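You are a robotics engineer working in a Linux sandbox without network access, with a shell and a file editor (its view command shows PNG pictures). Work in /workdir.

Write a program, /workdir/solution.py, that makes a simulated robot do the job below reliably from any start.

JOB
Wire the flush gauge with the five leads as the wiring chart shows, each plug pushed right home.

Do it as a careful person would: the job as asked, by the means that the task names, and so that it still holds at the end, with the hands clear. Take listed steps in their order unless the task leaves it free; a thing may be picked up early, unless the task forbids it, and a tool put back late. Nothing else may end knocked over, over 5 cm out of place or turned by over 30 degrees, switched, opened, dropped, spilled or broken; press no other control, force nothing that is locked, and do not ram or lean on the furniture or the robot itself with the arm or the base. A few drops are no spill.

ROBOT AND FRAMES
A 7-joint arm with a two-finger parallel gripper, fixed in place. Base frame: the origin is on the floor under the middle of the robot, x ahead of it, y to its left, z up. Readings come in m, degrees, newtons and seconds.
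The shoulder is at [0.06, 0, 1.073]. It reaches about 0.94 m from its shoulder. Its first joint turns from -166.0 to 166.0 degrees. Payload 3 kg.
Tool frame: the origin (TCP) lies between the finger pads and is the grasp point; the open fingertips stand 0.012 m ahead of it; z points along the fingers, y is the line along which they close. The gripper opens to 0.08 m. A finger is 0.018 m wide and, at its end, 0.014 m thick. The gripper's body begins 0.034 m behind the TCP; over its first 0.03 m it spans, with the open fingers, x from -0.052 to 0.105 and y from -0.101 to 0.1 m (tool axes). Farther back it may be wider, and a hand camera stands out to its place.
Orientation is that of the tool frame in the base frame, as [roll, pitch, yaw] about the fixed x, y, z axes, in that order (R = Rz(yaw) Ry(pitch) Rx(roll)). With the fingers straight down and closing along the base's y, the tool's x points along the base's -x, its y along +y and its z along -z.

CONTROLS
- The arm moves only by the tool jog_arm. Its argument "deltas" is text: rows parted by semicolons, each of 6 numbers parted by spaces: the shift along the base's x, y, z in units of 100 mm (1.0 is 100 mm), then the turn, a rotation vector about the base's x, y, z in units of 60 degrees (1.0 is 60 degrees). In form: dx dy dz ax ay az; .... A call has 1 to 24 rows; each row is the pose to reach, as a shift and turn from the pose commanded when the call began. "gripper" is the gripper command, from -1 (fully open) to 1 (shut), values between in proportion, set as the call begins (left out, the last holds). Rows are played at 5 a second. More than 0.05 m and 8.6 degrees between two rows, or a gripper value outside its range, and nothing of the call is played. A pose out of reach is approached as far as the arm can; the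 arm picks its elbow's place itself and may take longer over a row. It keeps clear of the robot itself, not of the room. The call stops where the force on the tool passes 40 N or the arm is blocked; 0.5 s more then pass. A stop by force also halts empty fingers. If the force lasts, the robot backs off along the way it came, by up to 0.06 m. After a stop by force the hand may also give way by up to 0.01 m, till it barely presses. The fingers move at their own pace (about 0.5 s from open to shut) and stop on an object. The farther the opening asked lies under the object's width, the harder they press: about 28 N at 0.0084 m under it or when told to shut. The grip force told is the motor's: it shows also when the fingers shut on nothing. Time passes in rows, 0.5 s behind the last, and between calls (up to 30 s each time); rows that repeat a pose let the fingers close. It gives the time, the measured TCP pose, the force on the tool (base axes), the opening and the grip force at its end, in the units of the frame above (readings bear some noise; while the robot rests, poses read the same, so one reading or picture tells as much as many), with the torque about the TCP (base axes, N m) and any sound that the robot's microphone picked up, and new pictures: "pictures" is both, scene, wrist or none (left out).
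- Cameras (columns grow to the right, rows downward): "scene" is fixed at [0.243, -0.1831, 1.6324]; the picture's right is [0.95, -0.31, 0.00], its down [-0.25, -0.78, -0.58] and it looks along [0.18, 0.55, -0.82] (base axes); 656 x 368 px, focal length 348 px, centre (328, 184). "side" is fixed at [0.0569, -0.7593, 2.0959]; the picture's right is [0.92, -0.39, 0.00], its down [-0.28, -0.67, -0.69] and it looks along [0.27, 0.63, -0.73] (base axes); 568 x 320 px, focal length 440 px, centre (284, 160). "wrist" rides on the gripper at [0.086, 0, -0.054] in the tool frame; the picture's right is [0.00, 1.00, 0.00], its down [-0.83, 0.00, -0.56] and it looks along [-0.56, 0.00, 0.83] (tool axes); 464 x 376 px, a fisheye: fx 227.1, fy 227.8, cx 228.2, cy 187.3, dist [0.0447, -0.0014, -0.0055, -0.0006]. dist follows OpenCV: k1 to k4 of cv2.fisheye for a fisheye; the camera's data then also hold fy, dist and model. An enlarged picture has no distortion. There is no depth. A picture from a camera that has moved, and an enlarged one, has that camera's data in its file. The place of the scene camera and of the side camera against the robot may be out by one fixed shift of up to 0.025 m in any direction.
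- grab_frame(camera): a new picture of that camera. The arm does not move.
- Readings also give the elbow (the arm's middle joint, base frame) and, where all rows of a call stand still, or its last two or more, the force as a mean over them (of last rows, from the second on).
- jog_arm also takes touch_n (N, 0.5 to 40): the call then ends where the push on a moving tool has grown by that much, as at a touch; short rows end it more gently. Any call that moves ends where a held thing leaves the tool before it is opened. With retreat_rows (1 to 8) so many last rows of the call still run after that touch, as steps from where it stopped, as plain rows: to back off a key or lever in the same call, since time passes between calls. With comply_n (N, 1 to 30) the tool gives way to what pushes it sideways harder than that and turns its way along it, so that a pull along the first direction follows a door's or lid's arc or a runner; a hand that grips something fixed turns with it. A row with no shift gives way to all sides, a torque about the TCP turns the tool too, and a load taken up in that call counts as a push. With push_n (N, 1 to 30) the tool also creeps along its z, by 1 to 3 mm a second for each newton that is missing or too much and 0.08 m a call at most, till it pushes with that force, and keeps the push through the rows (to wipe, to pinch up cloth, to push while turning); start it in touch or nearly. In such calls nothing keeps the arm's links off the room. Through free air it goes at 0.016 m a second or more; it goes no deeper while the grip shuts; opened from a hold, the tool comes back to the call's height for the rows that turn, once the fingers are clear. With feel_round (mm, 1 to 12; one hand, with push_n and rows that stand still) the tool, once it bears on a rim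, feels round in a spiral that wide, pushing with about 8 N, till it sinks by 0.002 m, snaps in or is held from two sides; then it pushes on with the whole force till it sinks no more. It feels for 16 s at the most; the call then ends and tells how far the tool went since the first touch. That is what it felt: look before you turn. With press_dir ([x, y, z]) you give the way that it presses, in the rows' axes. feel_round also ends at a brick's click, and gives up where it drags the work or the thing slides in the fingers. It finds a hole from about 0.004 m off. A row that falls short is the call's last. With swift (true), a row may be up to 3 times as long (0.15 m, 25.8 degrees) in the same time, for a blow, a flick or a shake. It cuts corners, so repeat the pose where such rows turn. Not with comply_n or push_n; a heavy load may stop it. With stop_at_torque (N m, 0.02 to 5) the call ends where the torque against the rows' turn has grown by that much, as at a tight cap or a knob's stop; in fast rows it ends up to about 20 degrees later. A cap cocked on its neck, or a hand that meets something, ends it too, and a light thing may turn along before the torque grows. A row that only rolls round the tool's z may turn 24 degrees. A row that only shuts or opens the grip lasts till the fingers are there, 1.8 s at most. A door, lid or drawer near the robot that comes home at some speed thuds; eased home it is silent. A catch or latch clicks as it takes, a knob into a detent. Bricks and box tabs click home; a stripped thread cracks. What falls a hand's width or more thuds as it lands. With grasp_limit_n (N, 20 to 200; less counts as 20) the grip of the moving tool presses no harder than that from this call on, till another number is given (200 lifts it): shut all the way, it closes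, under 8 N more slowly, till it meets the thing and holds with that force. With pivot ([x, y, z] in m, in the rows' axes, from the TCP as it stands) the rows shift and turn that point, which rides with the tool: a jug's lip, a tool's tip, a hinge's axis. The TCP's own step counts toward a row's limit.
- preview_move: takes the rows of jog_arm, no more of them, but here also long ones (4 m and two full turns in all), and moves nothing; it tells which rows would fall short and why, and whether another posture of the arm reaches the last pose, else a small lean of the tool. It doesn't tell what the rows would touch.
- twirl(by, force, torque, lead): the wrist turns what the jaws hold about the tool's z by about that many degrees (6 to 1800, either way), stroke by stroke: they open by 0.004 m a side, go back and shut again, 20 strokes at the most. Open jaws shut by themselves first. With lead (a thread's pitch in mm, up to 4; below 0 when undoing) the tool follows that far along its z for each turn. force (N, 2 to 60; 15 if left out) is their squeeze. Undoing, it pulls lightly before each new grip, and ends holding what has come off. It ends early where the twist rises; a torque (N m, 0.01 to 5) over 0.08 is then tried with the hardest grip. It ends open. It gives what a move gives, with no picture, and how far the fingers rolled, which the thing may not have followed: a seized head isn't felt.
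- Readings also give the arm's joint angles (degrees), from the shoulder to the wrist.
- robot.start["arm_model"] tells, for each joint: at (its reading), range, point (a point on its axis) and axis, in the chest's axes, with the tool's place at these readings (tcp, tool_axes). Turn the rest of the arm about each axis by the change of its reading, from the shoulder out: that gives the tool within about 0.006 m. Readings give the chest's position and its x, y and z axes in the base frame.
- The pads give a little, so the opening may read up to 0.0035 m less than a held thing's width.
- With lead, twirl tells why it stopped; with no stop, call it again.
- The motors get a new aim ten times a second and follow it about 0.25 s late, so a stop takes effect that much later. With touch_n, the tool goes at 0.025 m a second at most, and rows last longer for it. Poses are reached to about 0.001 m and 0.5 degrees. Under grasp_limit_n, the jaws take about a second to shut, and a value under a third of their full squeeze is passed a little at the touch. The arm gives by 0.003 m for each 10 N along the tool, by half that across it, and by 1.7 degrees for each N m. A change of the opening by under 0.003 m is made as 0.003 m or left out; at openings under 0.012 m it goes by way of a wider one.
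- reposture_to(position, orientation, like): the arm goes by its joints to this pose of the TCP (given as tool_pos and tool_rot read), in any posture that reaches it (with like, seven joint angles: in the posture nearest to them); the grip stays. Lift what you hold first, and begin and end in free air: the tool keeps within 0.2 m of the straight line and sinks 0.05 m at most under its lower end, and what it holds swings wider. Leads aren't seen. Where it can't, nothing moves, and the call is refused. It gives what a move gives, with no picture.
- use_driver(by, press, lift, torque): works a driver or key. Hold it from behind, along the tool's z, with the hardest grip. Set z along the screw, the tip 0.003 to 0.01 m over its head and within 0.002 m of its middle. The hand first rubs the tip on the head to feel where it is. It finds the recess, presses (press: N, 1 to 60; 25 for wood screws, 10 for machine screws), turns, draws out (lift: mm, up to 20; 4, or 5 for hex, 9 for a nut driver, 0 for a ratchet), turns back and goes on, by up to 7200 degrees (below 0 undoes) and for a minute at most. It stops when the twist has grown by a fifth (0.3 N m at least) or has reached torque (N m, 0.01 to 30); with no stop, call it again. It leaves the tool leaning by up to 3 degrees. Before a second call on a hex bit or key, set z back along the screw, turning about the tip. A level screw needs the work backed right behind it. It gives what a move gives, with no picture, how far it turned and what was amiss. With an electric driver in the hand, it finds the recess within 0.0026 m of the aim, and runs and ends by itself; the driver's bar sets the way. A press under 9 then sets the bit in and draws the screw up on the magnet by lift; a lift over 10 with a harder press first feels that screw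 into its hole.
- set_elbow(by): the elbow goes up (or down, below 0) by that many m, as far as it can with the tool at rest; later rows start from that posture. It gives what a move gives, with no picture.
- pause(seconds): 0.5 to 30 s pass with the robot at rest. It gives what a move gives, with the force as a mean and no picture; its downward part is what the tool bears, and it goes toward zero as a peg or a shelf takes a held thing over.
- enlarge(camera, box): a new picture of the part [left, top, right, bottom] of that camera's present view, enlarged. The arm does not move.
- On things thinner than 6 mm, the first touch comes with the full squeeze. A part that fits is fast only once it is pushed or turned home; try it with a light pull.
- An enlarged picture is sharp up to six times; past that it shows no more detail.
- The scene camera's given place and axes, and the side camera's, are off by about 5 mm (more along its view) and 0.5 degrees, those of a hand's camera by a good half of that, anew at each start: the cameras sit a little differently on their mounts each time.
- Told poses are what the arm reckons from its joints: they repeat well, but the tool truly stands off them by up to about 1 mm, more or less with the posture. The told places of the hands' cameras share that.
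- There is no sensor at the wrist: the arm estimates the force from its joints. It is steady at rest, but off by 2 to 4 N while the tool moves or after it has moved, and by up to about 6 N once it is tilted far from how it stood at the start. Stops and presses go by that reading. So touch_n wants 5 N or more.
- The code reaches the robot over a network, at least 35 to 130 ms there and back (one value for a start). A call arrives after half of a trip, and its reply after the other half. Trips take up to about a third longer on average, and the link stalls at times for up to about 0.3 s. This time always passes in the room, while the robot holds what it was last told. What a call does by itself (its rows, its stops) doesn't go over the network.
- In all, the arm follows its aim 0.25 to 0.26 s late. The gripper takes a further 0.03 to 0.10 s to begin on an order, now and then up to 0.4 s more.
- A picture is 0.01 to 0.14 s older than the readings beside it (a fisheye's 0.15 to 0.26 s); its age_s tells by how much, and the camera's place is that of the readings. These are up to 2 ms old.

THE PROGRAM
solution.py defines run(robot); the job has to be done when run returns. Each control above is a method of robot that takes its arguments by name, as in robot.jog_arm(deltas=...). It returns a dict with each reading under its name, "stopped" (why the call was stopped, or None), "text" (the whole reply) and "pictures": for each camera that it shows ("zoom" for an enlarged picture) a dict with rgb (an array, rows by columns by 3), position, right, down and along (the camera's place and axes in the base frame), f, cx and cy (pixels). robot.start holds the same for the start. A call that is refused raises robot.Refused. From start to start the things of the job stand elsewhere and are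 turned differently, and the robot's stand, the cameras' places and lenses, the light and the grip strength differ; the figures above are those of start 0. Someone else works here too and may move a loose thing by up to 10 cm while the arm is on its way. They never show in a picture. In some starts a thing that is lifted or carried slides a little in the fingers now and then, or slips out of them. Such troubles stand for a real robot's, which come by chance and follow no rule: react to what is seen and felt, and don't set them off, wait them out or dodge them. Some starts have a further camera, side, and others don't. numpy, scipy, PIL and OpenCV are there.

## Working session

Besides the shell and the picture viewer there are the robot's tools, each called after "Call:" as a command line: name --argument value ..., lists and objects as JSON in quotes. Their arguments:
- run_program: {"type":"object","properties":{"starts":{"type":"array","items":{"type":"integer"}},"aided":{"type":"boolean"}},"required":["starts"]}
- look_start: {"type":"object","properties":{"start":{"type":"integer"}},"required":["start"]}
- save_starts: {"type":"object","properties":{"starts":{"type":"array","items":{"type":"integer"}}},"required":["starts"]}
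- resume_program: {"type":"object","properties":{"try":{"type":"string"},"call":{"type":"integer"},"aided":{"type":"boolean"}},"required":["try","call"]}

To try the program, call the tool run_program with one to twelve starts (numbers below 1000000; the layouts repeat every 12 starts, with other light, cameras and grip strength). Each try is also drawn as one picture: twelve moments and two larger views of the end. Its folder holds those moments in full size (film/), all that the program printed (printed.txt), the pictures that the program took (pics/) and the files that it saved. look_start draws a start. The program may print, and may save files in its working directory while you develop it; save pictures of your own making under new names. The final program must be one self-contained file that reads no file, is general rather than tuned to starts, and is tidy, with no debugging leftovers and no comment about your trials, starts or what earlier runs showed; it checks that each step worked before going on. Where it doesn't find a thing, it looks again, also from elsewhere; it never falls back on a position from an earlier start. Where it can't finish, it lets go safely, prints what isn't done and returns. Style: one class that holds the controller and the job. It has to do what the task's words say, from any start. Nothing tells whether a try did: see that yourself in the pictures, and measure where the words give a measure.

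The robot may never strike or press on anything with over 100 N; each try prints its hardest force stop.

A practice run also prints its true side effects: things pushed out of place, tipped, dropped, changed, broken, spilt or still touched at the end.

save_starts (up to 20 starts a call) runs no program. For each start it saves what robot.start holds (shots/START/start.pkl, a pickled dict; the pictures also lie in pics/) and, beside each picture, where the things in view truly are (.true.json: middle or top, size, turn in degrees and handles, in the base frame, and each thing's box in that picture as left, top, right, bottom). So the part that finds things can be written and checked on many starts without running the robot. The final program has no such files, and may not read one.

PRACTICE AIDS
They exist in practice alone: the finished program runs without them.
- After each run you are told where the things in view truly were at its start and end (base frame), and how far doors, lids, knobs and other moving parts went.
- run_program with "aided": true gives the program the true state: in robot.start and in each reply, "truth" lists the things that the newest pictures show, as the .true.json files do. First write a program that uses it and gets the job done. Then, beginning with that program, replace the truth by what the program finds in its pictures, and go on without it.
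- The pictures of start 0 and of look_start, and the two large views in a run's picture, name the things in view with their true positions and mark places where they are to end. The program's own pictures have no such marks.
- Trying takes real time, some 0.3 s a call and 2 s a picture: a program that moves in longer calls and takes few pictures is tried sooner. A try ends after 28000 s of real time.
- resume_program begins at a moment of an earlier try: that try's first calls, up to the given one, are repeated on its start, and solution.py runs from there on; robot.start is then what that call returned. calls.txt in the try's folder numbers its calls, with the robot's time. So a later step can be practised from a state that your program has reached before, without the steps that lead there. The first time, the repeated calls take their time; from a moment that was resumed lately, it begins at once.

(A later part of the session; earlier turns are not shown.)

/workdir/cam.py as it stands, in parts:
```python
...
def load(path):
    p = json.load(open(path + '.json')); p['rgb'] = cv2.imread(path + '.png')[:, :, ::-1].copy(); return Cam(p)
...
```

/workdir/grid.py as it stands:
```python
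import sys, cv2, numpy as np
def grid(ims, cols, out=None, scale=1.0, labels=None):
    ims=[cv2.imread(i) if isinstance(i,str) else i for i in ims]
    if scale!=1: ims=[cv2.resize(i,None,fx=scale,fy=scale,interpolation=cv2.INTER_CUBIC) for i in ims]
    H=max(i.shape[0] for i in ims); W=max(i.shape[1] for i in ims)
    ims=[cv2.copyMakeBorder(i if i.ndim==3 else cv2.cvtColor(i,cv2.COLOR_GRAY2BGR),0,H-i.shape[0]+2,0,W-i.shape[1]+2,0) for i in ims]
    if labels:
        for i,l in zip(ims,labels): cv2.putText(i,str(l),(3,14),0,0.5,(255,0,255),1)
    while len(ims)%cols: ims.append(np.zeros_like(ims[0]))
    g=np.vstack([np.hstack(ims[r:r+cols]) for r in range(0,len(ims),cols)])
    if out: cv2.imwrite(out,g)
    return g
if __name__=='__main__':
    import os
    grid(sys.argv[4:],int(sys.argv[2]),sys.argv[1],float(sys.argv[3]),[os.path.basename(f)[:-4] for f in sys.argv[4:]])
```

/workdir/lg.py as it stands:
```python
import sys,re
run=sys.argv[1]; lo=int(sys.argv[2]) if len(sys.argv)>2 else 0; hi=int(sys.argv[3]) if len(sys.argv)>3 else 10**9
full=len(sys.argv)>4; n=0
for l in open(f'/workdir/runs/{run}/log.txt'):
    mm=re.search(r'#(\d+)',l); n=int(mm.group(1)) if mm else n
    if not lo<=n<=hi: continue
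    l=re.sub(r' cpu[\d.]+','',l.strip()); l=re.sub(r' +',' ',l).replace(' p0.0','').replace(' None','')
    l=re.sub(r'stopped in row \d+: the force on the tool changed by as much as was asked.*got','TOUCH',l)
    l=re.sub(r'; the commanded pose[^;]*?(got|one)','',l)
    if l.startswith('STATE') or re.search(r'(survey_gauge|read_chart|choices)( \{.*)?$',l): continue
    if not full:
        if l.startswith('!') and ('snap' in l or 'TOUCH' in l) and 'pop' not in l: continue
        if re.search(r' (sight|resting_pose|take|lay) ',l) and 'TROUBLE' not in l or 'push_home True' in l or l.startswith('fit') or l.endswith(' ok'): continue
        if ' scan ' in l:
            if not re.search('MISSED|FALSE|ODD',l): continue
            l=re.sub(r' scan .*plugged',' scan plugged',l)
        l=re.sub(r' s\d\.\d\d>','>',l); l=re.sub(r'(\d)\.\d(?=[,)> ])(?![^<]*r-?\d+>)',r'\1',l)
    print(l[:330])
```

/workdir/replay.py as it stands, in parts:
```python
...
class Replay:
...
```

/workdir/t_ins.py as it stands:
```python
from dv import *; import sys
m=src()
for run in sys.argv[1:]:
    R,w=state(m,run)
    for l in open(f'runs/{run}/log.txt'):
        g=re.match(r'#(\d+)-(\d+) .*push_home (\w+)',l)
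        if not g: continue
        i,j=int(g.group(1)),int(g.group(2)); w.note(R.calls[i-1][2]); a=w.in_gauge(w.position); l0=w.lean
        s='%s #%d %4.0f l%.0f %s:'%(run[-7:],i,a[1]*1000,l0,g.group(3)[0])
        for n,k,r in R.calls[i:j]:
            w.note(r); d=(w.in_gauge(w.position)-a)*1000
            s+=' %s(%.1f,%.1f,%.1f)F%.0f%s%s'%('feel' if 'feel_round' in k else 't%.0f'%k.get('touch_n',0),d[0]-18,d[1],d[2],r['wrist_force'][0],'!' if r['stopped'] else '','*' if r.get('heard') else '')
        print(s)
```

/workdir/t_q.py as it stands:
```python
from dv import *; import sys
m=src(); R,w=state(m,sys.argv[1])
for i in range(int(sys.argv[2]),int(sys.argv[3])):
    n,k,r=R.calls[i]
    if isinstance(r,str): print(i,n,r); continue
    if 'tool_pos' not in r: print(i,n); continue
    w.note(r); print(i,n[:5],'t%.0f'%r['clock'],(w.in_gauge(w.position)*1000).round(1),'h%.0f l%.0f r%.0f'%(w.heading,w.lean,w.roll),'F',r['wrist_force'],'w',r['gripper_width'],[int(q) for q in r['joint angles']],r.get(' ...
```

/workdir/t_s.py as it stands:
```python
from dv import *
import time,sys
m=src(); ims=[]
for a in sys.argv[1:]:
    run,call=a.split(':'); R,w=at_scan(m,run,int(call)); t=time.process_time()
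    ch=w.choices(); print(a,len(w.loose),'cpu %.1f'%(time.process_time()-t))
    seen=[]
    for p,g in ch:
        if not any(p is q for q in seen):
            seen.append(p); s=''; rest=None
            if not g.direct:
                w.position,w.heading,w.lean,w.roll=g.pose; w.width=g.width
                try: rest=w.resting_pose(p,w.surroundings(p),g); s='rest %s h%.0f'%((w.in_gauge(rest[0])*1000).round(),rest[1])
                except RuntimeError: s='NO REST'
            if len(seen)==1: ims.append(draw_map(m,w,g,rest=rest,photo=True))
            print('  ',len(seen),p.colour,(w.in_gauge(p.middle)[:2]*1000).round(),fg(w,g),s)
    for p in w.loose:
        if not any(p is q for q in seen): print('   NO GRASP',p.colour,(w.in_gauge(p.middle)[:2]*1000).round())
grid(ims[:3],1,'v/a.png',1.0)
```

```bash
cd /workdir; python lg.py 023_start10; python t_ins.py 023_start0 023_start2 023_start7 023_start10 2>&1 | head -120
```

```text
#41 t58 CHOICE <G(-31,-168,12) h90 l0 o19 cord5>
#71 t112 CHOICE <G(-109,59,12) h75 l0 o19 cord8>
! #79 (-109,59,12) h75 l-0 F[-1, -2, 2.9] w0.0103 stopped in row 1: the force on the tool passed its limit at 40 N (the readings are from after the stop)
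#80-82 t135 put_away
#95 t154 CHOICE <G(-113,53,12) h240 l0 o23 cord9>
#123-123 t211 choices NO GRASP <black(-20,355,7) h90>
#123 t211 CHOICE <G(-24,-184,17) h180 l-26 o65 fetch>
#153-153 t267 choices NO GRASP <black(-21,355,7) h90>
#153 t267 CHOICE <G(-311,-111,14) h75 l-18 o21 cord12>
#184 t318 CHOICE <G(-31,291,16) h80 l14 o23 ->0.0 r0>
#216 t376 CHOICE <G(-24,287,14) h90 l18 o36 cord3>
#247 t425 CHOICE <G(-166,315,16) h105 l14 o23 ->0.21 r0>
#276 t478 CHOICE <G(-117,-470,16) h-110 l14 o23 ->-0.21 r0>
#305 t533 CHOICE <G(-160,16,12) h60 l0 o20 cord3>
#335 t579 CHOICE <G(-238,-163,17) h105 l0 o28 fetch>
#340-344 take TROUBLE something is in the way of the fingers | at (-240,-164,25) w0.0275
#344-346 t598 put_away
#359 t617 CHOICE <G(-239,-162,17) h-75 l0 o28 fetch>
#388 t664 CHOICE <G(-173,-170,16) h-60 l14 o23 ->0.1 r0>
#416-416 t719 choices NO GRASP <black(-54,89,7) h15>
#416 t719 CHOICE <G(-296,455,17) h75 l28 o23 ->0.32 r6>
#444-444 t768 choices NO GRASP <black(-54,90,7) h20>
#444 t768 CHOICE <G(-275,277,16) h145 l14 o28 ->-0.1 r0>
! #457 (-22,-100,54) h1 l14 F[0, 0, 1.1] w0.0183 stopped in row 5: it sank and bears again, or is held from two sides
#474 t833 CHOICE <G(-100,65,12) h15 l0 o32 cord4>
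#477-481 take TROUBLE something is in the way of the fingers | at (-99,65,19) w0.0323
#481-483 t849 put_away
#496 t866 CHOICE <G(-272,-163,16) h240 l21 o23 ->0.05 r0>
#512-525 t924 scan plugged 7 MISSED bla(-65,90,11) h-55 t93 FALSE <black(-59,95,7) h35>
#525 t924 CHOICE <G(-175,83,14) h-15 l-18 o27 cord12>
#542-555 t968 scan plugged 7 MISSED bla(-19,-88,46) h-29 t90 MISSED bla(-87,51,9) h5 t90 FALSE <black(-79,52,7) h10>
#555 t968 CHOICE <G(-189,-24,17) h75 l0 o23 ->-0.05 r0>
! #565 (-55,-49,54) h-0 l0 F[0, -0, -1.7] w0.0134 pop
#578-579 t1009 inspect -0 black GONE
#591 t1021 CHOICE <G(-70,-73,14) h0 l18 o27 cord3>
#594-598 take TROUBLE something is in the way of the fingers | at (-69,-73,20) w0.0264
#598-600 t1038 put_away
#613 t1058 CHOICE <G(-141,-299,18) h-90 l7 o23 ->-0.3 r0>
#629-642 t1113 scan plugged 8 MISSED bla(-92,49,11) h13 t90 FALSE <black(-83,51,7) h30>
#642-642 t1113 choices NO GRASP <black(-26,-93,7) h-25>
#642 t1113 CHOICE <G(-83,51,17) h0 l0 o42 fetch>
#645-647 aim TROUBLE the black plug is no longer where it was | at (-82,51,67) w0.0416
#647-649 t1126 put_away
#649-662 t1145 scan plugged 8 MISSED bla(-92,49,11) h13 t90 FALSE <black(-83,51,7) h30>
#662 t1145 CHOICE <G(-189,-46,12) h45 l0 o19 cord14>
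! #671 (-189,-255,34) h45 l-0 F[0, 0, 0.4] w0.0026 pop, thud
#690-691 t1185 inspect 0 yellow GONE
#676-697 t1190 scan plugged 7 MISSED bla(-31,-54,14) h-5 t68 FALSE <black(-25,-44,7) h5>
#697 t1190 CHOICE <G(-153,-58,12) h30 l0 o18 cord14>
#724-724 t1237 choices NO GRASP <black(-47,-15,7) h-170>
#724 t1237 CHOICE <G(-145,113,17) h50 l28 o23 ->0.1 r0>
#739-752 t1285 scan plugged 8 MISSED bla(-45,-20,16) h-4 t61 FALSE <black(-25,-13,7) h0>
#752 t1285 CHOICE <G(-80,-8,12) h0 l0 o24 cord4>
#764-766 t1306 put_away
! #766 (-80,-8,221) h-0 l-0 F[1, -1, -2.4] w0.0099 pop
! #767 (-109,-400,290) h-0 l-12 F[1, 1, -2.7] w0.009 thud
! #773 (-109,140,289) h0 l-12 F[0, -2, -3.5] w0.009 thud
#766-779 t1325 scan plugged 8 MISSED blu(-24,-22,26) h138 t114 MISSED bla(-42,-29,211) h-7 t54 MISSED bla(-85,-125,9) h-22 t90 MISSED blu(-14,-6,8) h-122 t90 MISSED bla(-66,-411,279) h-13 t58 MISSED bla(-158,-102,18) h-131 t71 MISSED blu(-13,4,8) h65 t90 MISSED bla(-71,-148,276) h-4 t53 MISSED bla(-163,-105,10) h-102 t82 MISSED 
#779 t1325 CHOICE <G(-121,357,16) h95 l14 o28 ->-0.1 r0>
#802-803 t1372 inspect 0 blue GONE
#795-817 t1381 scan plugged 8 MISSED bla(-163,-107,11) h-106 t80 FALSE <black(-166,-116,7) h-105>
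#817 t1381 CHOICE <G(-166,-116,17) h75 l0 o28 fetch>
#846 t1425 CHOICE <G(-92,-29,14) h165 l-18 o22 cord7>
#873 t1470 CHOICE <G(-250,-32,17) h175 l28 o28 ->-0.4 r0>
#1-889 work TROUBLE CAP | at (-21,-400,101) w0.0273
_start0 #192  100 l28 T: t8(2.3,1.0,-0.2)F-5 t20(9.2,0.6,-0.1)F-16*
_start0 #221 -210 l14 T: t8(3.0,-0.5,-0.3)F-7 t20(10.0,-0.3,-0.3)F-24*
_start0 #250   50 l19 T: t8(2.4,-0.0,0.3)F-4 t20(10.5,0.3,0.5)F-14*
_start0 #279 -400 l28 T: t8(-0.8,0.5,-1.0)F-2! feel(8.2,0.3,-0.5)F-3!*
_start0 #309   -1 l14 T: t8(2.4,0.4,-0.7)F-6 t20(9.6,0.7,-0.4)F-18*
_start0 #338 -300 l27 T: t8(3.1,-0.2,-0.4)F-5 t20(11.1,-0.2,0.1)F-17*
_start0 #367  210 l7 T: t8(2.2,-0.2,-0.5)F-3! feel(9.9,-0.0,-0.2)F-3!*
_start0 #396  318 l28 T: t8(2.4,-0.0,0.5)F-6 t20(10.4,0.4,0.6)F-17*
_start0 #425 -100 l0 T: t8(0.4,-0.0,0.5)F-4! feel(8.1,-0.2,0.4)F-4!*
_start2 #137    0 l14 T: t8(3.4,-0.4,1.0)F-3 t20(11.0,-0.5,1.0)F-15*
_start2 #280  100 l7 T: t8(2.3,-0.1,-0.6)F-2! feel(10.2,0.1,-0.2)F-2!*
_start2 #309 -210 l14 T: t8(1.4,-0.4,-0.6)F-1! feel(8.7,-0.6,0.1)F-2!*
_start2 #361  318 l28 T: t8(1.7,-0.3,0.0)F0! feel(11.6,-0.1,0.5)F-0!*
_start2 #389 -300 l14 T: t8(0.1,-0.6,-0.4)F2! feel(9.4,-1.4,1.9)F0!*
_start2 #417 -100 l4 T: t8(-1.2,-0.7,-0.9)F-3! feel(6.6,-0.5,0.6)F-1!*
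_start2 #446   50 l7 T: t8(3.2,-0.3,0.2)F-2! feel(10.5,-0.7,0.3)F-0!*
_start2 #502 -400 l28 T: t8(1.6,-0.4,1.2)F-2! feel(9.4,-0.5,2.4)F1!*
_start2 #530  210 l14 T: t8(1.2,0.0,-0.3)F-1! feel(10.0,0.1,0.4)F-0!*
_start2 #561  -50 l7 T: t8(3.9,0.0,0.5)F-5 t20(11.4,0.2,0.3)F-17*
_start7 #217   50 l31 T: t8(3.4,1.2,-0.6)F-6 t20(10.8,1.1,-0.5)F-19*
_start7 #246  -50 l28 T: t8(3.5,0.1,1.0)F-4! feel(10.9,0.5,1.2)F-4!*
_start7 #329  210 l14 T: t8(1.6,0.2,-0.5)F-4! feel(9.2,0.4,-0.6)F-2!*
_start7 #357   -0 l14 T: t8(4.0,0.6,-0.1)F-5 t20(10.9,1.0,-0.2)F-23*
_start7 #386 -100 l14 T: t8(-0.7,0.3,0.3)F-2! feel(8.2,0.3,1.1)F-1!*
_start7 #415 -210 l14 T: t8(2.5,0.2,-0.7)F-3! feel(10.0,0.6,-0.1)F-2!*
_start7 #471 -300 l14 T: t8(2.5,0.4,0.3)F-5 t20(9.7,0.6,0.1)F-22*
_start7 #500 -399 l28 T: t8(1.1,-0.6,-0.2)F-5! feel(8.5,0.0,1.0)F-4!*
_start7 #529  100 l21 F: t8(-0.3,0.3,0.6)F-1! feel(5.0,-1.9,6.9)F-8 t20(11.7,-1.1,5.8)F-22 t26(23.7,-0.6,5.8)F-24
_start7 #595   99 l21 F: t8(-0.0,2.1,0.1)F-3! feel(5.8,1.5,-4.1)F-4! t20(7.2,1.6,-5.1)F-4! t26(7.5,1.7,-5.2)F-7!
_start7 #685 -100 l14 F: t8(5.0,0.5,0.3)F-1 t20(7.9,0.5,0.2)F-5! t26(8.3,0.4,0.1)F-6!
_start7 #786  -49 l14 T: t8(3.3,-0.3,-0.9)F-8 t20(10.3,0.0,-0.8)F-21*
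_start7 #814  100 l14 T: t8(2.1,0.6,-0.9)F-3! feel(9.6,0.7,-0.2)F-3!*
_start7 #845   -0 l13 F: t8(3.5,0.8,0.0)F-4 t20(6.9,1.4,0.2)F-3! t26(10.1,1.4,-0.7)F-27
start10 #199    1 l14 T: t8(3.6,-1.4,0.1)F-4 t20(11.0,-1.1,0.2)F-18*
start10 #259  210 l14 T: t8(4.3,-1.1,-1.2)F-3 t20(12.3,-0.9,-1.5)F-13*
start10 #288 -210 l14 T: t8(3.4,0.7,-0.5)F-4 t20(11.3,0.6,-0.4)F-18*
start10 #399  101 l14 T: t8(2.8,-0.7,0.3)F-5 t20(10.6,-0.8,-0.3)F-17*
start10 #427  319 l28 T: t8(1.3,-0.2,-0.8)F0! feel(11.5,-0.4,-0.5)F-1!*
start10 #456 -100 l14 T: t8(2.7,0.6,-0.8)F-3! feel(6.3,-0.3,-0.6)F0! t20(9.8,0.3,-0.3)F-1!*
start10 #508   50 l21 T: t8(4.1,-0.0,-1.2)F-2 t20(12.9,-0.0,-1.1)F-12*
start10 #566  -49 l0 T: t8(2.8,-0.7,-0.3)F-6 t20(10.6,-0.7,-0.6)F-17*
start10 #625 -300 l7 T: t8(3.2,0.9,-0.3)F-4! feel(11.4,0.4,-0.3)F-2!*
start10 #735  100 l29 T: t8(3.1,0.4,-0.3)F-4 t20(10.7,0.6,-0.4)F-15*
start10 #791  -99 l14 T: t8(1.4,-0.3,-0.4)F-3! feel(8.7,-0.9,0.3)F-2!*
start10 #885 -400 l35 T: t8(3.1,-0.3,-1.1)F-5 t20(10.1,-0.3,-0.4)F-19*
```

```bash
cd /workdir; cat t_lay.py; ls runs/023_start10; ls runs/023_start10/film; cat replay.py; python t_s.py 023_start10:28 023_start10:512 023_start10:629; grep -n " scan " runs/023_start10/log.txt | head -3
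```

```text
import json,glob,numpy as np
F={0:(0.555,0.39),1:(0.605,0.34),2:(0.605,0.34),5:(0.605,0.34),3:(0.655,0.24),4:(0.555,0.29),6:(0.605,0.24),7:(0.555,0.24),9:(0.555,0.24),8:(0.555,0.34),10:(0.555,0.34),11:(0.655,0.29)}
def layout(s):
    P={}
    for f in glob.glob(f'/workdir/shots/{s}/pics/*.true.json'):
        d=json.load(open(f)); d=d if isinstance(d,list) else d.get('things',d)
        for t in d:
            if 'plug' in t['name']: P[(t['name'].split()[0],tuple(t['centre']))]=t
    return P
if __name__=='__main__':
  for s in range(12):
    P=layout(s); fx,fy=F[s]
    print('L%d'%s,F[s],' '.join('%s(%d,%d,%d,z%d,t%d)'%(k[0][:3],(k[1][0]-fx)*1000,(k[1][1]-fy)*1000,(t['yaw']+270)%360-180,(k[1][2]-.74)*1000+.5,t['tilt']) for k,t in sorted(P.items(),key=lambda kv:-kv[0][1][0])))
calls.txt
film
film.png
log.txt
pics
printed.txt
rec.pkl
solution.py
00_0s.png
01_40s.png
02_99s.png
03_153s.png
04_252s.png
05_349s.png
06_540s.png
07_745s.png
08_920s.png
09_1075s.png
10_1329s.png
11_1513s.png
import pickle, glob, cv2, numpy as np, types
def src():
    m = types.ModuleType('sol'); exec(''.join(open(f).read() for f in sorted(glob.glob('/workdir/src/*.py'))), m.__dict__); return m
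def unpack(rep):
    if isinstance(rep, str): return rep
    rep = dict(rep); rep['pictures'] = {k: {**p, 'rgb': cv2.imdecode(np.frombuffer(p['rgb'], np.uint8), 1)} for k, p in rep['pictures'].items()}
    return rep
class Done(Exception): pass
class Replay:
    class Refused(Exception): pass
    def __init__(s, run):
        start, s.calls = pickle.load(open(f'/workdir/runs/{run}/rec.pkl', 'rb')); s.start = unpack(start); s.i = 0
    def rep(s, i): return unpack(s.calls[i][2])
    def __getattr__(s, name):
        def call(**kw):
            if s.i >= len(s.calls) or s.calls[s.i][0] != name: raise Done(f'{s.i} {name}')
            r = s.rep(s.i); s.i += 1
            if isinstance(r, str): raise s.Refused(r)
            return r
        return call
np.set_printoptions(precision=4, suppress=True, linewidth=200)
023_start10:28 9 cpu 4.0
   1 black [ -30. -229.] <[ -31. -168.   12.] h90 l0 o19 cord 5> rest [-231. -108.   14.] h90
   2 green [-73. 146.] <[-96.  92.  12.] h225 l0 o25 cord 5> rest [-176.   42.   14.] h225
   3 red [-310. -246.] <[-311. -112.   14.] h75 l-18 o21 cord 12> rest [-171.   48.   16.] h75
   4 yellow [ -30. -121.] <[-108.  156.   12.] h120 l0 o18 cord 29> rest [-268.  406.   14.] h120
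   5 yellow [-182.  424.] <[-182.  421.   17.] h95 l28 o23 ->0.21 r0> 
   6 blue [-28. 290.] <[-29. 287.  18.] h80 l7 o23 ->0.0 r0> 
   7 red [-296.  352.] <[-296.  349.   16.] h90 l21 o23 ->0.32 r12> 
   8 blue [-125. -295.] <[-125. -292.   18.] h-90 l7 o23 ->-0.3 r0> 
   NO GRASP black [-21. 365.]
023_start10:512 3 cpu 0.9
   1 black [-59.  95.] <[-175.   83.   14.] h-15 l-18 o27 cord 12> rest [-225.  113.   16.] h-15
   2 blue [-141. -310.] <[-141. -307.   16.] h-90 l21 o23 ->-0.3 r0> 
   3 green [-163.  -23.] <[-170.  -33.   17.] h55 l28 o23 ->-0.05 r0> 
023_start10:629 2 cpu 2.2
   1 black [-83.  51.] <[-83.  51.  17.] h0 l0 o42 fetch> rest [-173.  211.   14.] h0
   NO GRASP black [-26. -93.]
4:#29-41 t58 cpu4.0 scan bla(-30,-229,-90) bla(-21,365,95) blu(-125,-292,-90) blu(-30,292,85) gre(-117,-440,-95) gre(-73,146,65) red(-296,352,90) red(-310,-246,-95) yel(-29,-117,-90) yel(-183,444,90) plugged 0
10:#58-71 t112 cpu3.1 scan bla(-21,355,90) bla(-224,-163,105) blu(-125,-292,-90) blu(-31,290,85) gre(-117,-439,-95) gre(-73,146,70) red(-296,352,90) red(-310,-245,-95) yel(-29,-123,-90) yel(-174,447,90) plugged 0
16:#82-95 t154 cpu3.8 scan bla(-20,354,90) bla(-224,-163,110) blu(-125,-292,-90) blu(-31,290,85) gre(-117,-440,-95) gre(-75,147,65) red(-296,352,90) red(-310,-246,-95) yel(-28,-123,-90) yel(-174,447,90) plugged 0
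```

View /workdir/v/a.png

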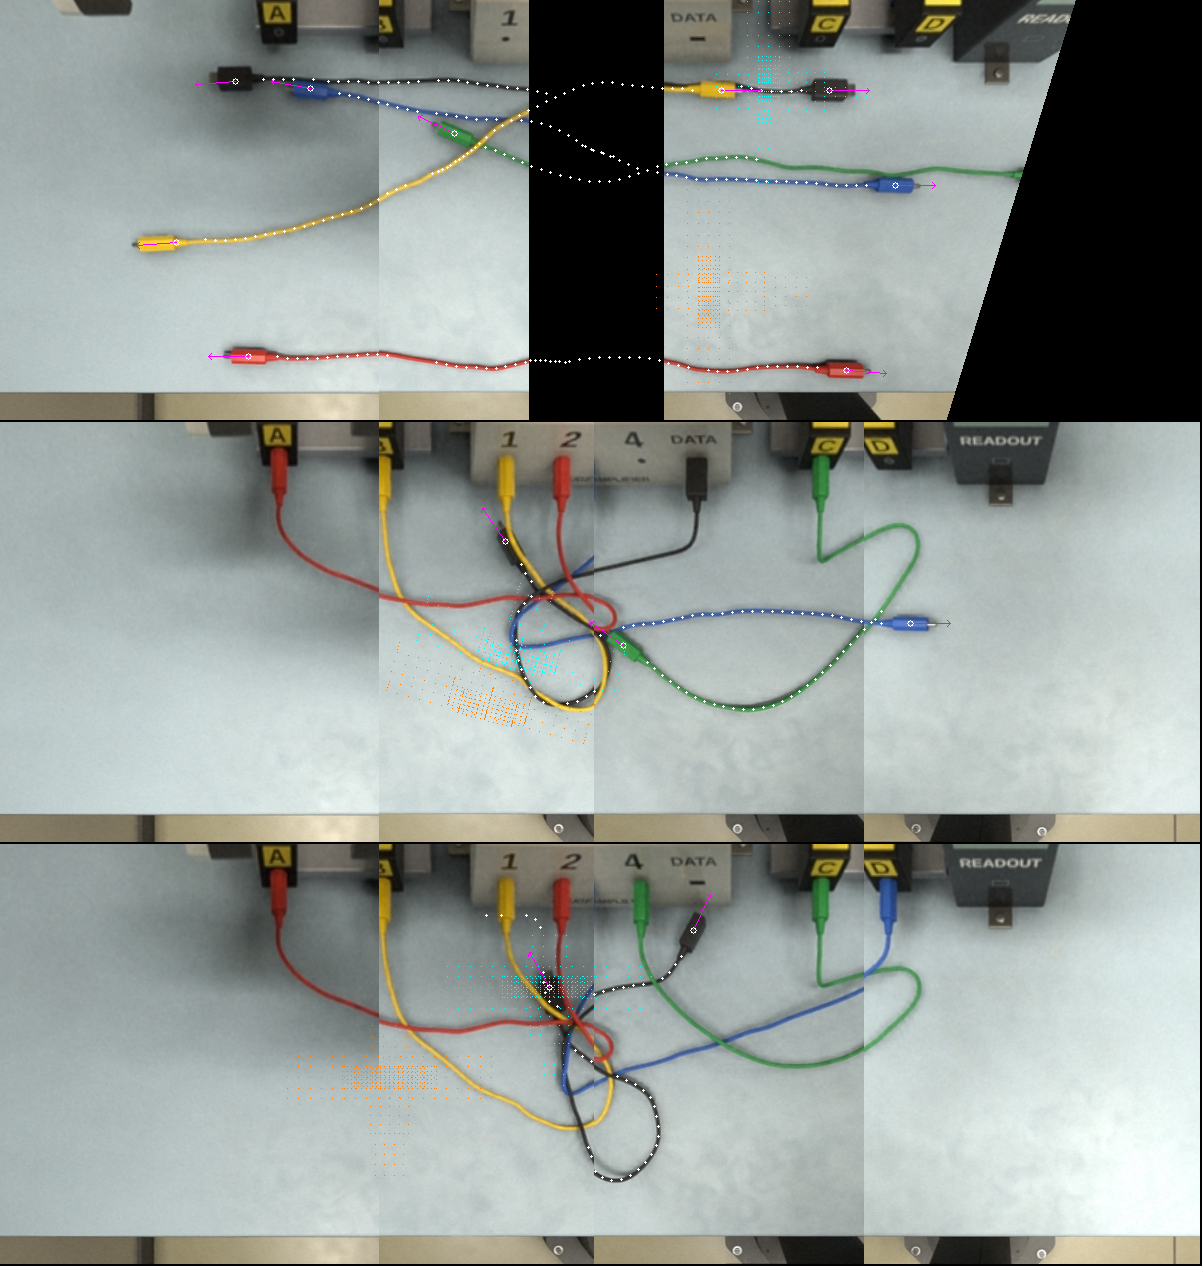

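```bash
cd /workdir; python t_lay.py; cat t_plan.py; python - <<'E'
from dv import *
R=Replay('023_start0'); print(R.start['arm_model'])
E
grep -h "fit <" runs/023_start2/log.txt | tail -10;  grep -h "fit <" runs/023_start7/log.txt | tail -20
```

```text
L0 (0.555, 0.39) gre(-19,150,81,z7,t90) bla(-25,255,83,z6,t90) blu(-43,-432,-86,z7,t90) gre(-104,-428,-89,z7,t90) blu(-107,148,87,z7,t90) bla(-132,-324,-108,z6,t90) yel(-228,-260,-90,z7,t90) yel(-234,330,91,z7,t90) red(-290,253,88,z7,t90) red(-309,-338,-92,z7,t90)
L1 (0.605, 0.34) bla(-27,301,86,z6,t90) bla(-70,-289,-94,z6,t90) blu(-78,-441,-84,z7,t90) blu(-136,147,96,z7,t90) gre(-160,-272,-87,z7,t90) gre(-195,319,93,z7,t90) yel(-217,-219,-82,z7,t90) red(-250,297,85,z7,t90) red(-301,-290,-96,z7,t90) yel(-301,364,97,z7,t90)
L2 (0.605, 0.34) bla(-24,-449,-82,z6,t90) blu(-31,311,87,z7,t90) blu(-61,-280,-93,z8,t89) gre(-93,-373,-82,z7,t90) bla(-105,135,98,z6,t90) gre(-180,212,98,z7,t90) yel(-245,-357,-90,z7,t90) yel(-247,234,90,z7,t90) red(-286,434,90,z7,t90) red(-288,-158,-90,z7,t90)
L3 (0.655, 0.24) bla(-62,137,89,z6,t90) bla(-71,-453,-91,z6,t90) blu(-77,261,86,z7,t90) blu(-117,-329,-94,z7,t90) yel(-164,-248,-66,z7,t90) gre(-168,-412,-85,z7,t90) gre(-189,174,88,z8,t88) yel(-231,327,96,z7,t90) red(-291,-340,-90,z7,t90) red(-297,250,91,z7,t90)
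L4 (0.555, 0.29) bla(-41,355,87,z6,t90) yel(-55,-156,-83,z7,t90) bla(-112,-226,-97,z6,t90) blu(-152,290,89,z7,t90) yel(-157,426,100,z7,t90) blu(-159,-301,-91,z7,t90) gre(-170,148,86,z7,t90) red(-171,-179,-84,z7,t90) gre(-218,-441,-95,z7,t90) red(-264,404,100,z7,t90)
L5 (0.605, 0.34) gre(-41,128,57,z7,t90) blu(-49,-340,-85,z7,t90) blu(-94,242,78,z7,t90) bla(-114,-260,-88,z7,t89) bla(-135,330,92,z6,t90) gre(-163,-435,-102,z7,t90) yel(-207,451,90,z7,t90) yel(-209,-140,-90,z7,t90) red(-245,-358,-88,z7,t90) red(-267,232,92,z7,t90)
L6 (0.605, 0.24) blu(-32,325,90,z7,t90) blu(-32,-265,-90,z7,t90) bla(-86,-371,-94,z6,t90) bla(-99,215,102,z6,t90) gre(-180,248,87,z7,t90) red(-191,417,79,z7,t90) gre(-212,-341,-93,z7,t90) yel(-266,-308,-95,z7,t90) yel(-290,272,121,z7,t90) red(-300,-163,-101,z7,t90)
L7 (0.555, 0.24) bla(-32,-325,-85,z6,t90) blu(-72,-424,-86,z7,t90) bla(-81,264,95,z6,t90) yel(-112,-223,-82,z7,t90) blu(-117,166,94,z7,t90) gre(-170,271,81,z8,t89) yel(-198,361,98,z7,t90) gre(-252,-315,-97,z7,t90) red(-288,-248,-89,z7,t90) red(-302,344,91,z7,t90)
L8 (0.555, 0.34) bla(-17,218,87,z6,t90) bla(-44,-372,-93,z6,t90) blu(-110,-405,-87,z7,t90) blu(-143,185,93,z7,t90) gre(-169,333,88,z7,t90) gre(-188,-258,-92,z7,t90) red(-215,433,75,z7,t90) yel(-240,-238,-90,z7,t90) yel(-263,347,90,z7,t90) red(-296,-147,-101,z7,t90)
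L9 (0.555, 0.24) gre(-32,-252,-76,z7,t90) bla(-58,-441,-89,z6,t90) bla(-66,147,91,z6,t90) gre(-148,324,101,z7,t90) blu(-155,-354,-90,z7,t90) blu(-160,237,90,z7,t90) yel(-165,403,84,z7,t90) yel(-222,-186,-96,z7,t90) red(-265,254,88,z7,t90) red(-282,-337,-92,z7,t90)
L10 (0.555, 0.34) bla(-18,363,91,z6,t90) yel(-30,-115,88,z7,t90) bla(-30,-227,-91,z6,t90) blu(-31,289,84,z7,t90) gre(-75,143,67,z7,t90) gre(-116,-438,-95,z7,t90) blu(-125,-291,-92,z7,t90) yel(-184,441,-87,z7,t90) red(-297,349,89,z7,t90) red(-309,-241,-91,z7,t90)
L11 (0.655, 0.29) blu(-33,-315,-81,z7,t90) bla(-37,153,83,z6,t90) bla(-125,-426,-99,z6,t90) gre(-143,332,85,z7,t90) red(-188,375,84,z7,t90) blu(-192,249,119,z11,t92) gre(-204,-256,-96,z7,t90) yel(-225,455,83,z7,t90) yel(-232,-110,-111,z7,t90) red(-279,-205,-92,z7,t90)
from dv import *
import time,sys
m=src(); ims=[]
for run in sys.argv[1:]:
    R,w=state(m,run); t=time.process_time()
    offline_scan(m,R,w,scan_calls(R,24)); t1=time.process_time()
    ch=w.choices(); t2=time.process_time()
    print(run,len(w.loose),'cpu %.1f %.1f'%(t1-t,t2-t1))
    seen=[]
    for p,g in ch:
        if not any(p is q for q in seen):
            seen.append(p); s=''
            if not g.direct:
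                w.position,w.heading,w.lean,w.roll=g.pose; w.width=g.width; t=time.process_time()
                rest=w.resting_pose(p,w.surroundings(p),g); s='rest %s h%.0f cpu %.1f'%((w.in_gauge(rest[0])*1000).round(),rest[1],time.process_time()-t)
            else: rest=None
            if len(seen)==1: ims.append(draw_map(m,w,g,rest=rest))
            if not g.direct or g.roll or g.pose[2] not in (7,14): print('  ',len(seen),p.colour,(w.in_gauge(p.middle)[:2]*1000).round(),fg(w,g),s)
    for p in w.loose:
        if not any(p is q for q in seen): print('   NO GRASP',p.colour,(w.in_gauge(p.middle)[:2]*1000).round())
grid(ims[:4],1,'v/a.png',0.8)
{'at': [68.27, -29.86, 1.13, 147.82, 0.63, 62.03, 68.91], 'range': [[-164.0, 164.0], [-99.0, 99.0], [-164.0, 164.0], [6.0, 174.0], [-164.0, 164.0], [-33.0, 179.0], [-209.0, 119.0]], 'point': [[0.06, 0.0, 0.0], [0.06, 0.0, 0.0], [0.0018, -0.1461, 0.2741], [0.0267, -0.0791, 0.3151], [0.1616, 0.2739, 0.2079], [0.1616, 0.2739, 0.2079], [0.1932, 0.356, 0.1009]], 'axis': [[0.0, 0.0, 1.0], [-0.9289, 0.3703, 0.0], [-0.1843, -0.4625, 0.8673], [-0.9351, 0.3543, -0.0098], [0.3172, 0.8243, -0.4689], [-0.9333, 0.3591, -0.0001], [0.0002, 0.0001, -1.0]], 'slides': [False, False, False, False, False, False, False], 'tcp': [0.1932, 0.356, 0.0009], 'tool_axes': [[-1.0, -0.0007, -0.0002], [-0.0007, 1.0, 0.0001], [0.0002, 0.0001, -1.0]]}
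   fit <blue(-17.1,-300.6,45.0) h-0.0 p0.0 s0.81>
   fit <black(-17.6,-400.3,45.0) h-0.0 p0.0 s0.55>
   fit <blue(-16.5,-0.3,45.0) h-0.0 p0.0 s0.77>
   fit <green(-16.5,-210.3,45.0) h-0.0 p0.0 s0.81>
   fit <black(-16.8,-99.7,45.0) h-0.0 p0.0 s0.75>
   fit <green(-16.2,-49.6,45.0) h-0.0 p0.0 s0.76>
   fit <yellow(-16.5,99.3,45.0) h-0.0 p0.0 s0.82>
   fit <red(-16.5,49.6,45.0) h-0.0 p0.0 s0.79>
   fit <yellow(-16.3,208.7,45.0) h-0.0 p0.0 s0.80>
   fit <red(-16.5,319.3,45.0) h-0.0 p0.0 s0.76>
   fit <red(-17.1,50.9,45.0) h-0.0 p0.0 s0.77>
   fit <yellow(-17.5,209.5,45.0) h-0.0 p0.0 s0.84>
   fit <green(-18.3,-49.7,45.0) h-0.0 p0.0 s0.07>
   fit <blue(-18.2,1.6,45.0) h-0.0 p0.0 s0.08>
   fit <black(-17.6,-98.1,45.0) h-0.0 p0.0 s0.13>
   fit <green(-16.5,-208.5,45.0) h-0.0 p0.0 s0.61>
   fit <blue(-18.5,-298.4,45.0) h-0.0 p0.0 s0.62>
   fit <black(-11.3,-397.2,45.0) h-0.0 p0.0 s0.36>
```

View /workdir/runs/023_start2/film.png

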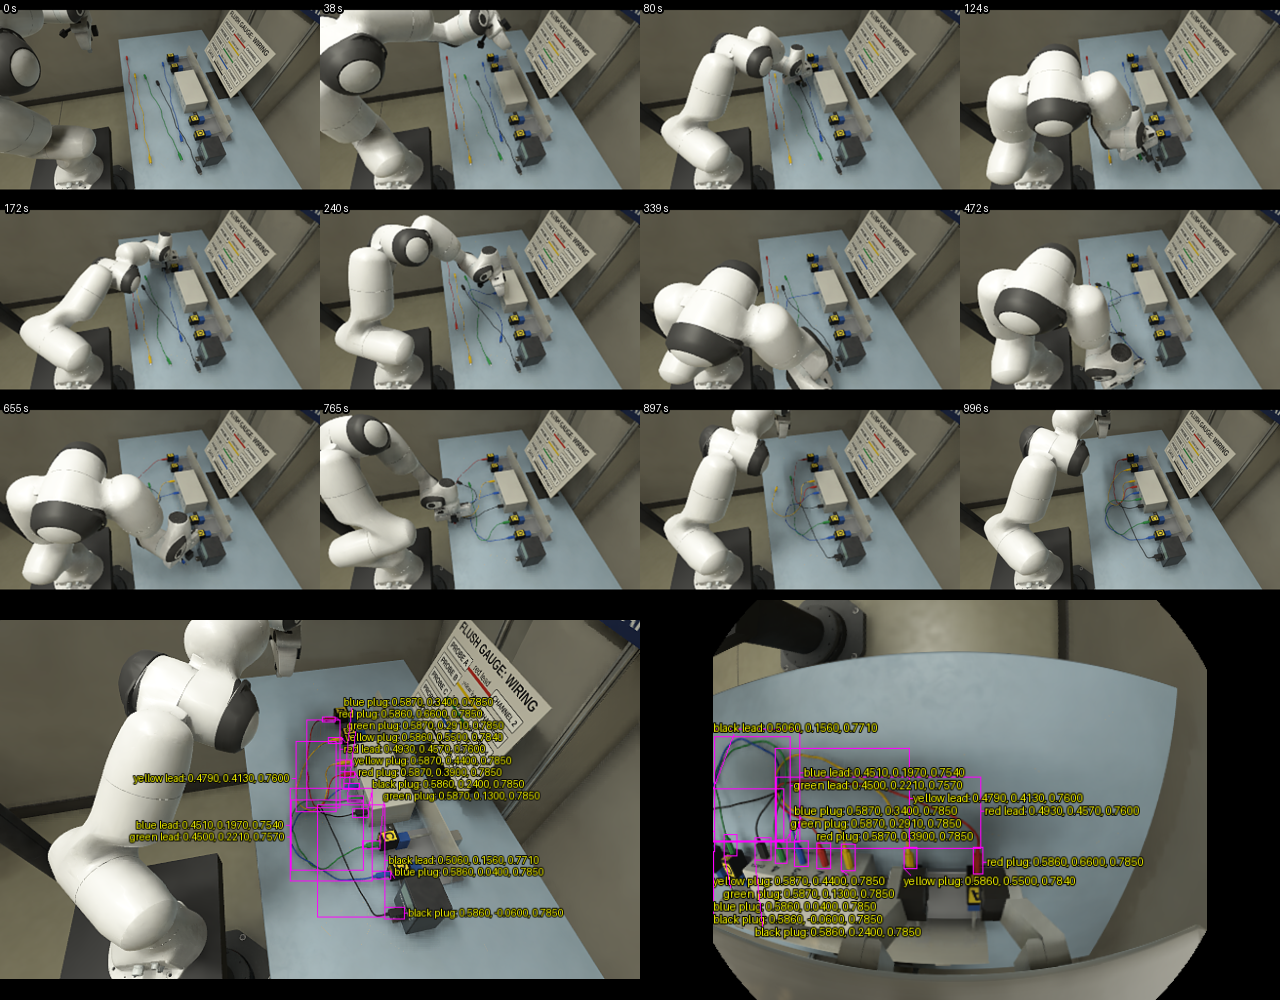

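```bash
cd /workdir; python - <<'E'
import cv2,pickle,glob,numpy as np
from grid import grid
ims=[cv2.imread(f) for f in sorted(glob.glob('shots/*/pics/*side.png'))[:4]]
grid(ims,2,'v/a.png',1.0)
for s in range(12):
    d=pickle.load(open(f'shots/{s}/start.pkl','rb')); print(s,{k:np.round(p['position'],2).tolist() for k,p in d['pictures'].items()}, d['tool_pos'], d['chest position'])
E
python t_q.py 023_start10 74 81;  python t_q.py 023_start7 262 270; python t_q.py 023_start7 588 594
```

```text
0 {'scene': [0.24, -0.18, 1.63], 'wrist': [0.11, 0.36, 1.13], 'side': [0.06, -0.76, 2.1]} [0.193, 0.3559, 1.0739] [-0.0002, -0.0, 1.0731]
1 {'scene': [0.21, -0.23, 1.65], 'wrist': [0.4, 0.28, 1.16], 'side': [0.25, 0.85, 1.65]} [0.481, 0.2825, 1.1107] [-0.0001, 0.0001, 1.0729]
2 {'scene': [0.35, -0.31, 1.63], 'wrist': [0.08, 0.47, 1.17], 'side': [0.09, 0.86, 1.63]} [0.1691, 0.465, 1.1129] [-0.0, 0.0, 1.0727]
3 {'scene': [0.18, 0.84, 1.43], 'wrist': [0.34, 0.23, 1.14], 'side': [0.35, -0.35, 1.64]} [0.4297, 0.2253, 1.0905] [0.0001, -0.0001, 1.0727]
4 {'scene': [0.1, -0.38, 1.5], 'wrist': [0.11, 0.45, 1.1], 'side': [-0.16, -0.92, 1.96]} [0.1917, 0.4457, 1.0428] [0.0002, -0.0001, 1.0733]
5 {'scene': [-0.04, 0.86, 1.55], 'wrist': [0.47, -0.0, 1.11], 'side': [-0.0, 0.54, 2.12]} [0.5564, -0.0004, 1.0608] [0.0001, -0.0001, 1.0729]
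6 {'scene': [0.15, 0.83, 1.56], 'wrist': [0.36, -0.06, 1.11], 'side': [-0.3, -0.68, 2.04]} [0.4443, -0.0607, 1.0596] [-0.0001, 0.0, 1.0731]
7 {'scene': [-0.12, 0.85, 1.86], 'wrist': [0.44, -0.14, 1.15], 'side': [0.06, -0.43, 1.45]} [0.5226, -0.1371, 1.0987] [0.0001, 0.0001, 1.0731]
8 {'scene': [0.19, -0.39, 1.42], 'wrist': [-0.04, 0.49, 1.13], 'side': [0.12, 0.88, 1.63]} [0.0504, 0.4946, 1.0758] [-0.0001, 0.0, 1.0729]
9 {'scene': [0.04, 0.71, 1.62], 'wrist': [0.3, 0.13, 1.16], 'side': [0.03, -0.44, 1.46]} [0.3901, 0.1278, 1.1101] [-0.0, -0.0001, 1.073]
10 {'scene': [0.16, -0.35, 1.5], 'wrist': [0.34, 0.28, 1.16], 'side': [0.18, 0.86, 1.67]} [0.431, 0.2791, 1.1028] [0.0001, -0.0, 1.073]
11 {'scene': [0.49, -0.5, 1.42], 'wrist': [0.28, 0.42, 1.14], 'side': [-0.08, -1.01, 1.81]} [0.3687, 0.4214, 1.0842] [0.0001, -0.0001, 1.0731]
74 jog_a t125 [-109.2   59.1   62.4] h75 l0 r-0 F [0.2, -1.6, 0.0] w 0.0187 [44, 27, 1, 125, -1, 26, -27]   
75 jog_a t128 [-108.5   59.1   18.2] h75 l-0 r0 F [-0.6, -0.9, -1.4] w 0.0187 [44, 34, 1, 123, -2, 22, -27]   
76 jog_a t129 [-108.2   59.1   12.2] h75 l0 r0 F [0.1, -2.4, 4.3] w 0.0187 [44, 34, 1, 123, -2, 21, -27]   
77 jog_a t130 [-108.2   59.1   12.2] h75 l0 r0 F [-0.1, -2.1, 4.0] w 0.0187 [44, 34, 1, 123, -2, 21, -27]   
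78 jog_a t131 [-109.    59.    12.5] h75 l0 r0 F [-0.1, -1.5, 2.6] w 0.0187 [44, 34, 1, 123, -2, 21, -27]   
79 jog_a t132 [-109.5   59.2   12.5] h75 l-0 r0 F [-1.4, -2.6, 2.9] w 0.0103 [44, 34, 1, 123, -2, 21, -27]  stopped in row 1: the force on the tool passe 
80 jog_a t133 [-109.5   59.2   12.5] h75 l-0 r0 F [-0.5, -1.6, -0.6] w 0.0194 [44, 34, 1, 123, -2, 21, -27]   
262 enlarge
263 repos t500 [-234.9   26.1  220.2] h75 l0 r0 F [-1.1, 2.2, -1.3] w 0.0227 [20, -22, 26, 158, 14, 43, -40]   
264 preview_move
265 jog_a t502 [-235.8   25.6   62.3] h75 l-0 r0 F [-1.6, 1.1, -0.5] w 0.0198 [17, 10, 23, 159, -20, 11, -14]   
266 jog_a t503 [-235.    26.3   61.4] h75 l-0 r0 F [-2.0, 1.9, -0.6] w 0.0198 [17, 10, 22, 159, -21, 11, -14]   
267 jog_a t505 [-235.7   25.2   18.9] h75 l0 r-0 F [-1.2, 0.1, -2.1] w 0.0198 [28, 20, 8, 156, -37, 4, -1]   
268 jog_a t507 [-235.4   26.6   13.1] h75 l-0 r0 F [-1.2, 0.4, -0.7] w 0.0198 [29, 21, 7, 155, -37, 4, -1]  stopped in row 5: the force on the tool passe 
269 jog_a t508 [-235.4   26.6   13.1] h75 l-0 r0 F [-1.1, 0.4, -0.7] w 0.0198 [29, 21, 7, 155, -37, 4, -1]   
588 enlarge
589 jog_a t1091 [-154.   122.1   66.1] h72 l21 r0 F [-1.1, 0.6, 1.5] w 0.023 [34, 23, 19, 138, 74, 0, -95]   
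590 jog_a t1094 [-152.9  122.8   24.6] h72 l21 r0 F [-1.2, 0.4, 0.6] w 0.023 [30, 32, 23, 129, 97, -4, -121]   
591 jog_a t1096 [-153.5  121.8   16.9] h72 l21 r-0 F [-0.5, 1.1, -0.7] w 0.023 [33, 33, 20, 127, 104, -3, -127]   
592 jog_a t1098 [-153.6  121.9   16.7] h72 l21 r-0 F [-4.8, 0.9, 0.1] w 0.0144 [34, 33, 20, 127, 104, -3, -128]  stopped in row 1: the force on the tool passe 
593 jog_a t1103 [-47.8 100.2  68.9] h-0 l21 r-0 F [-1.1, 1.6, -1.1] w 0.0142 [88, 39, -41, 129, 49, 9, 8]   
```

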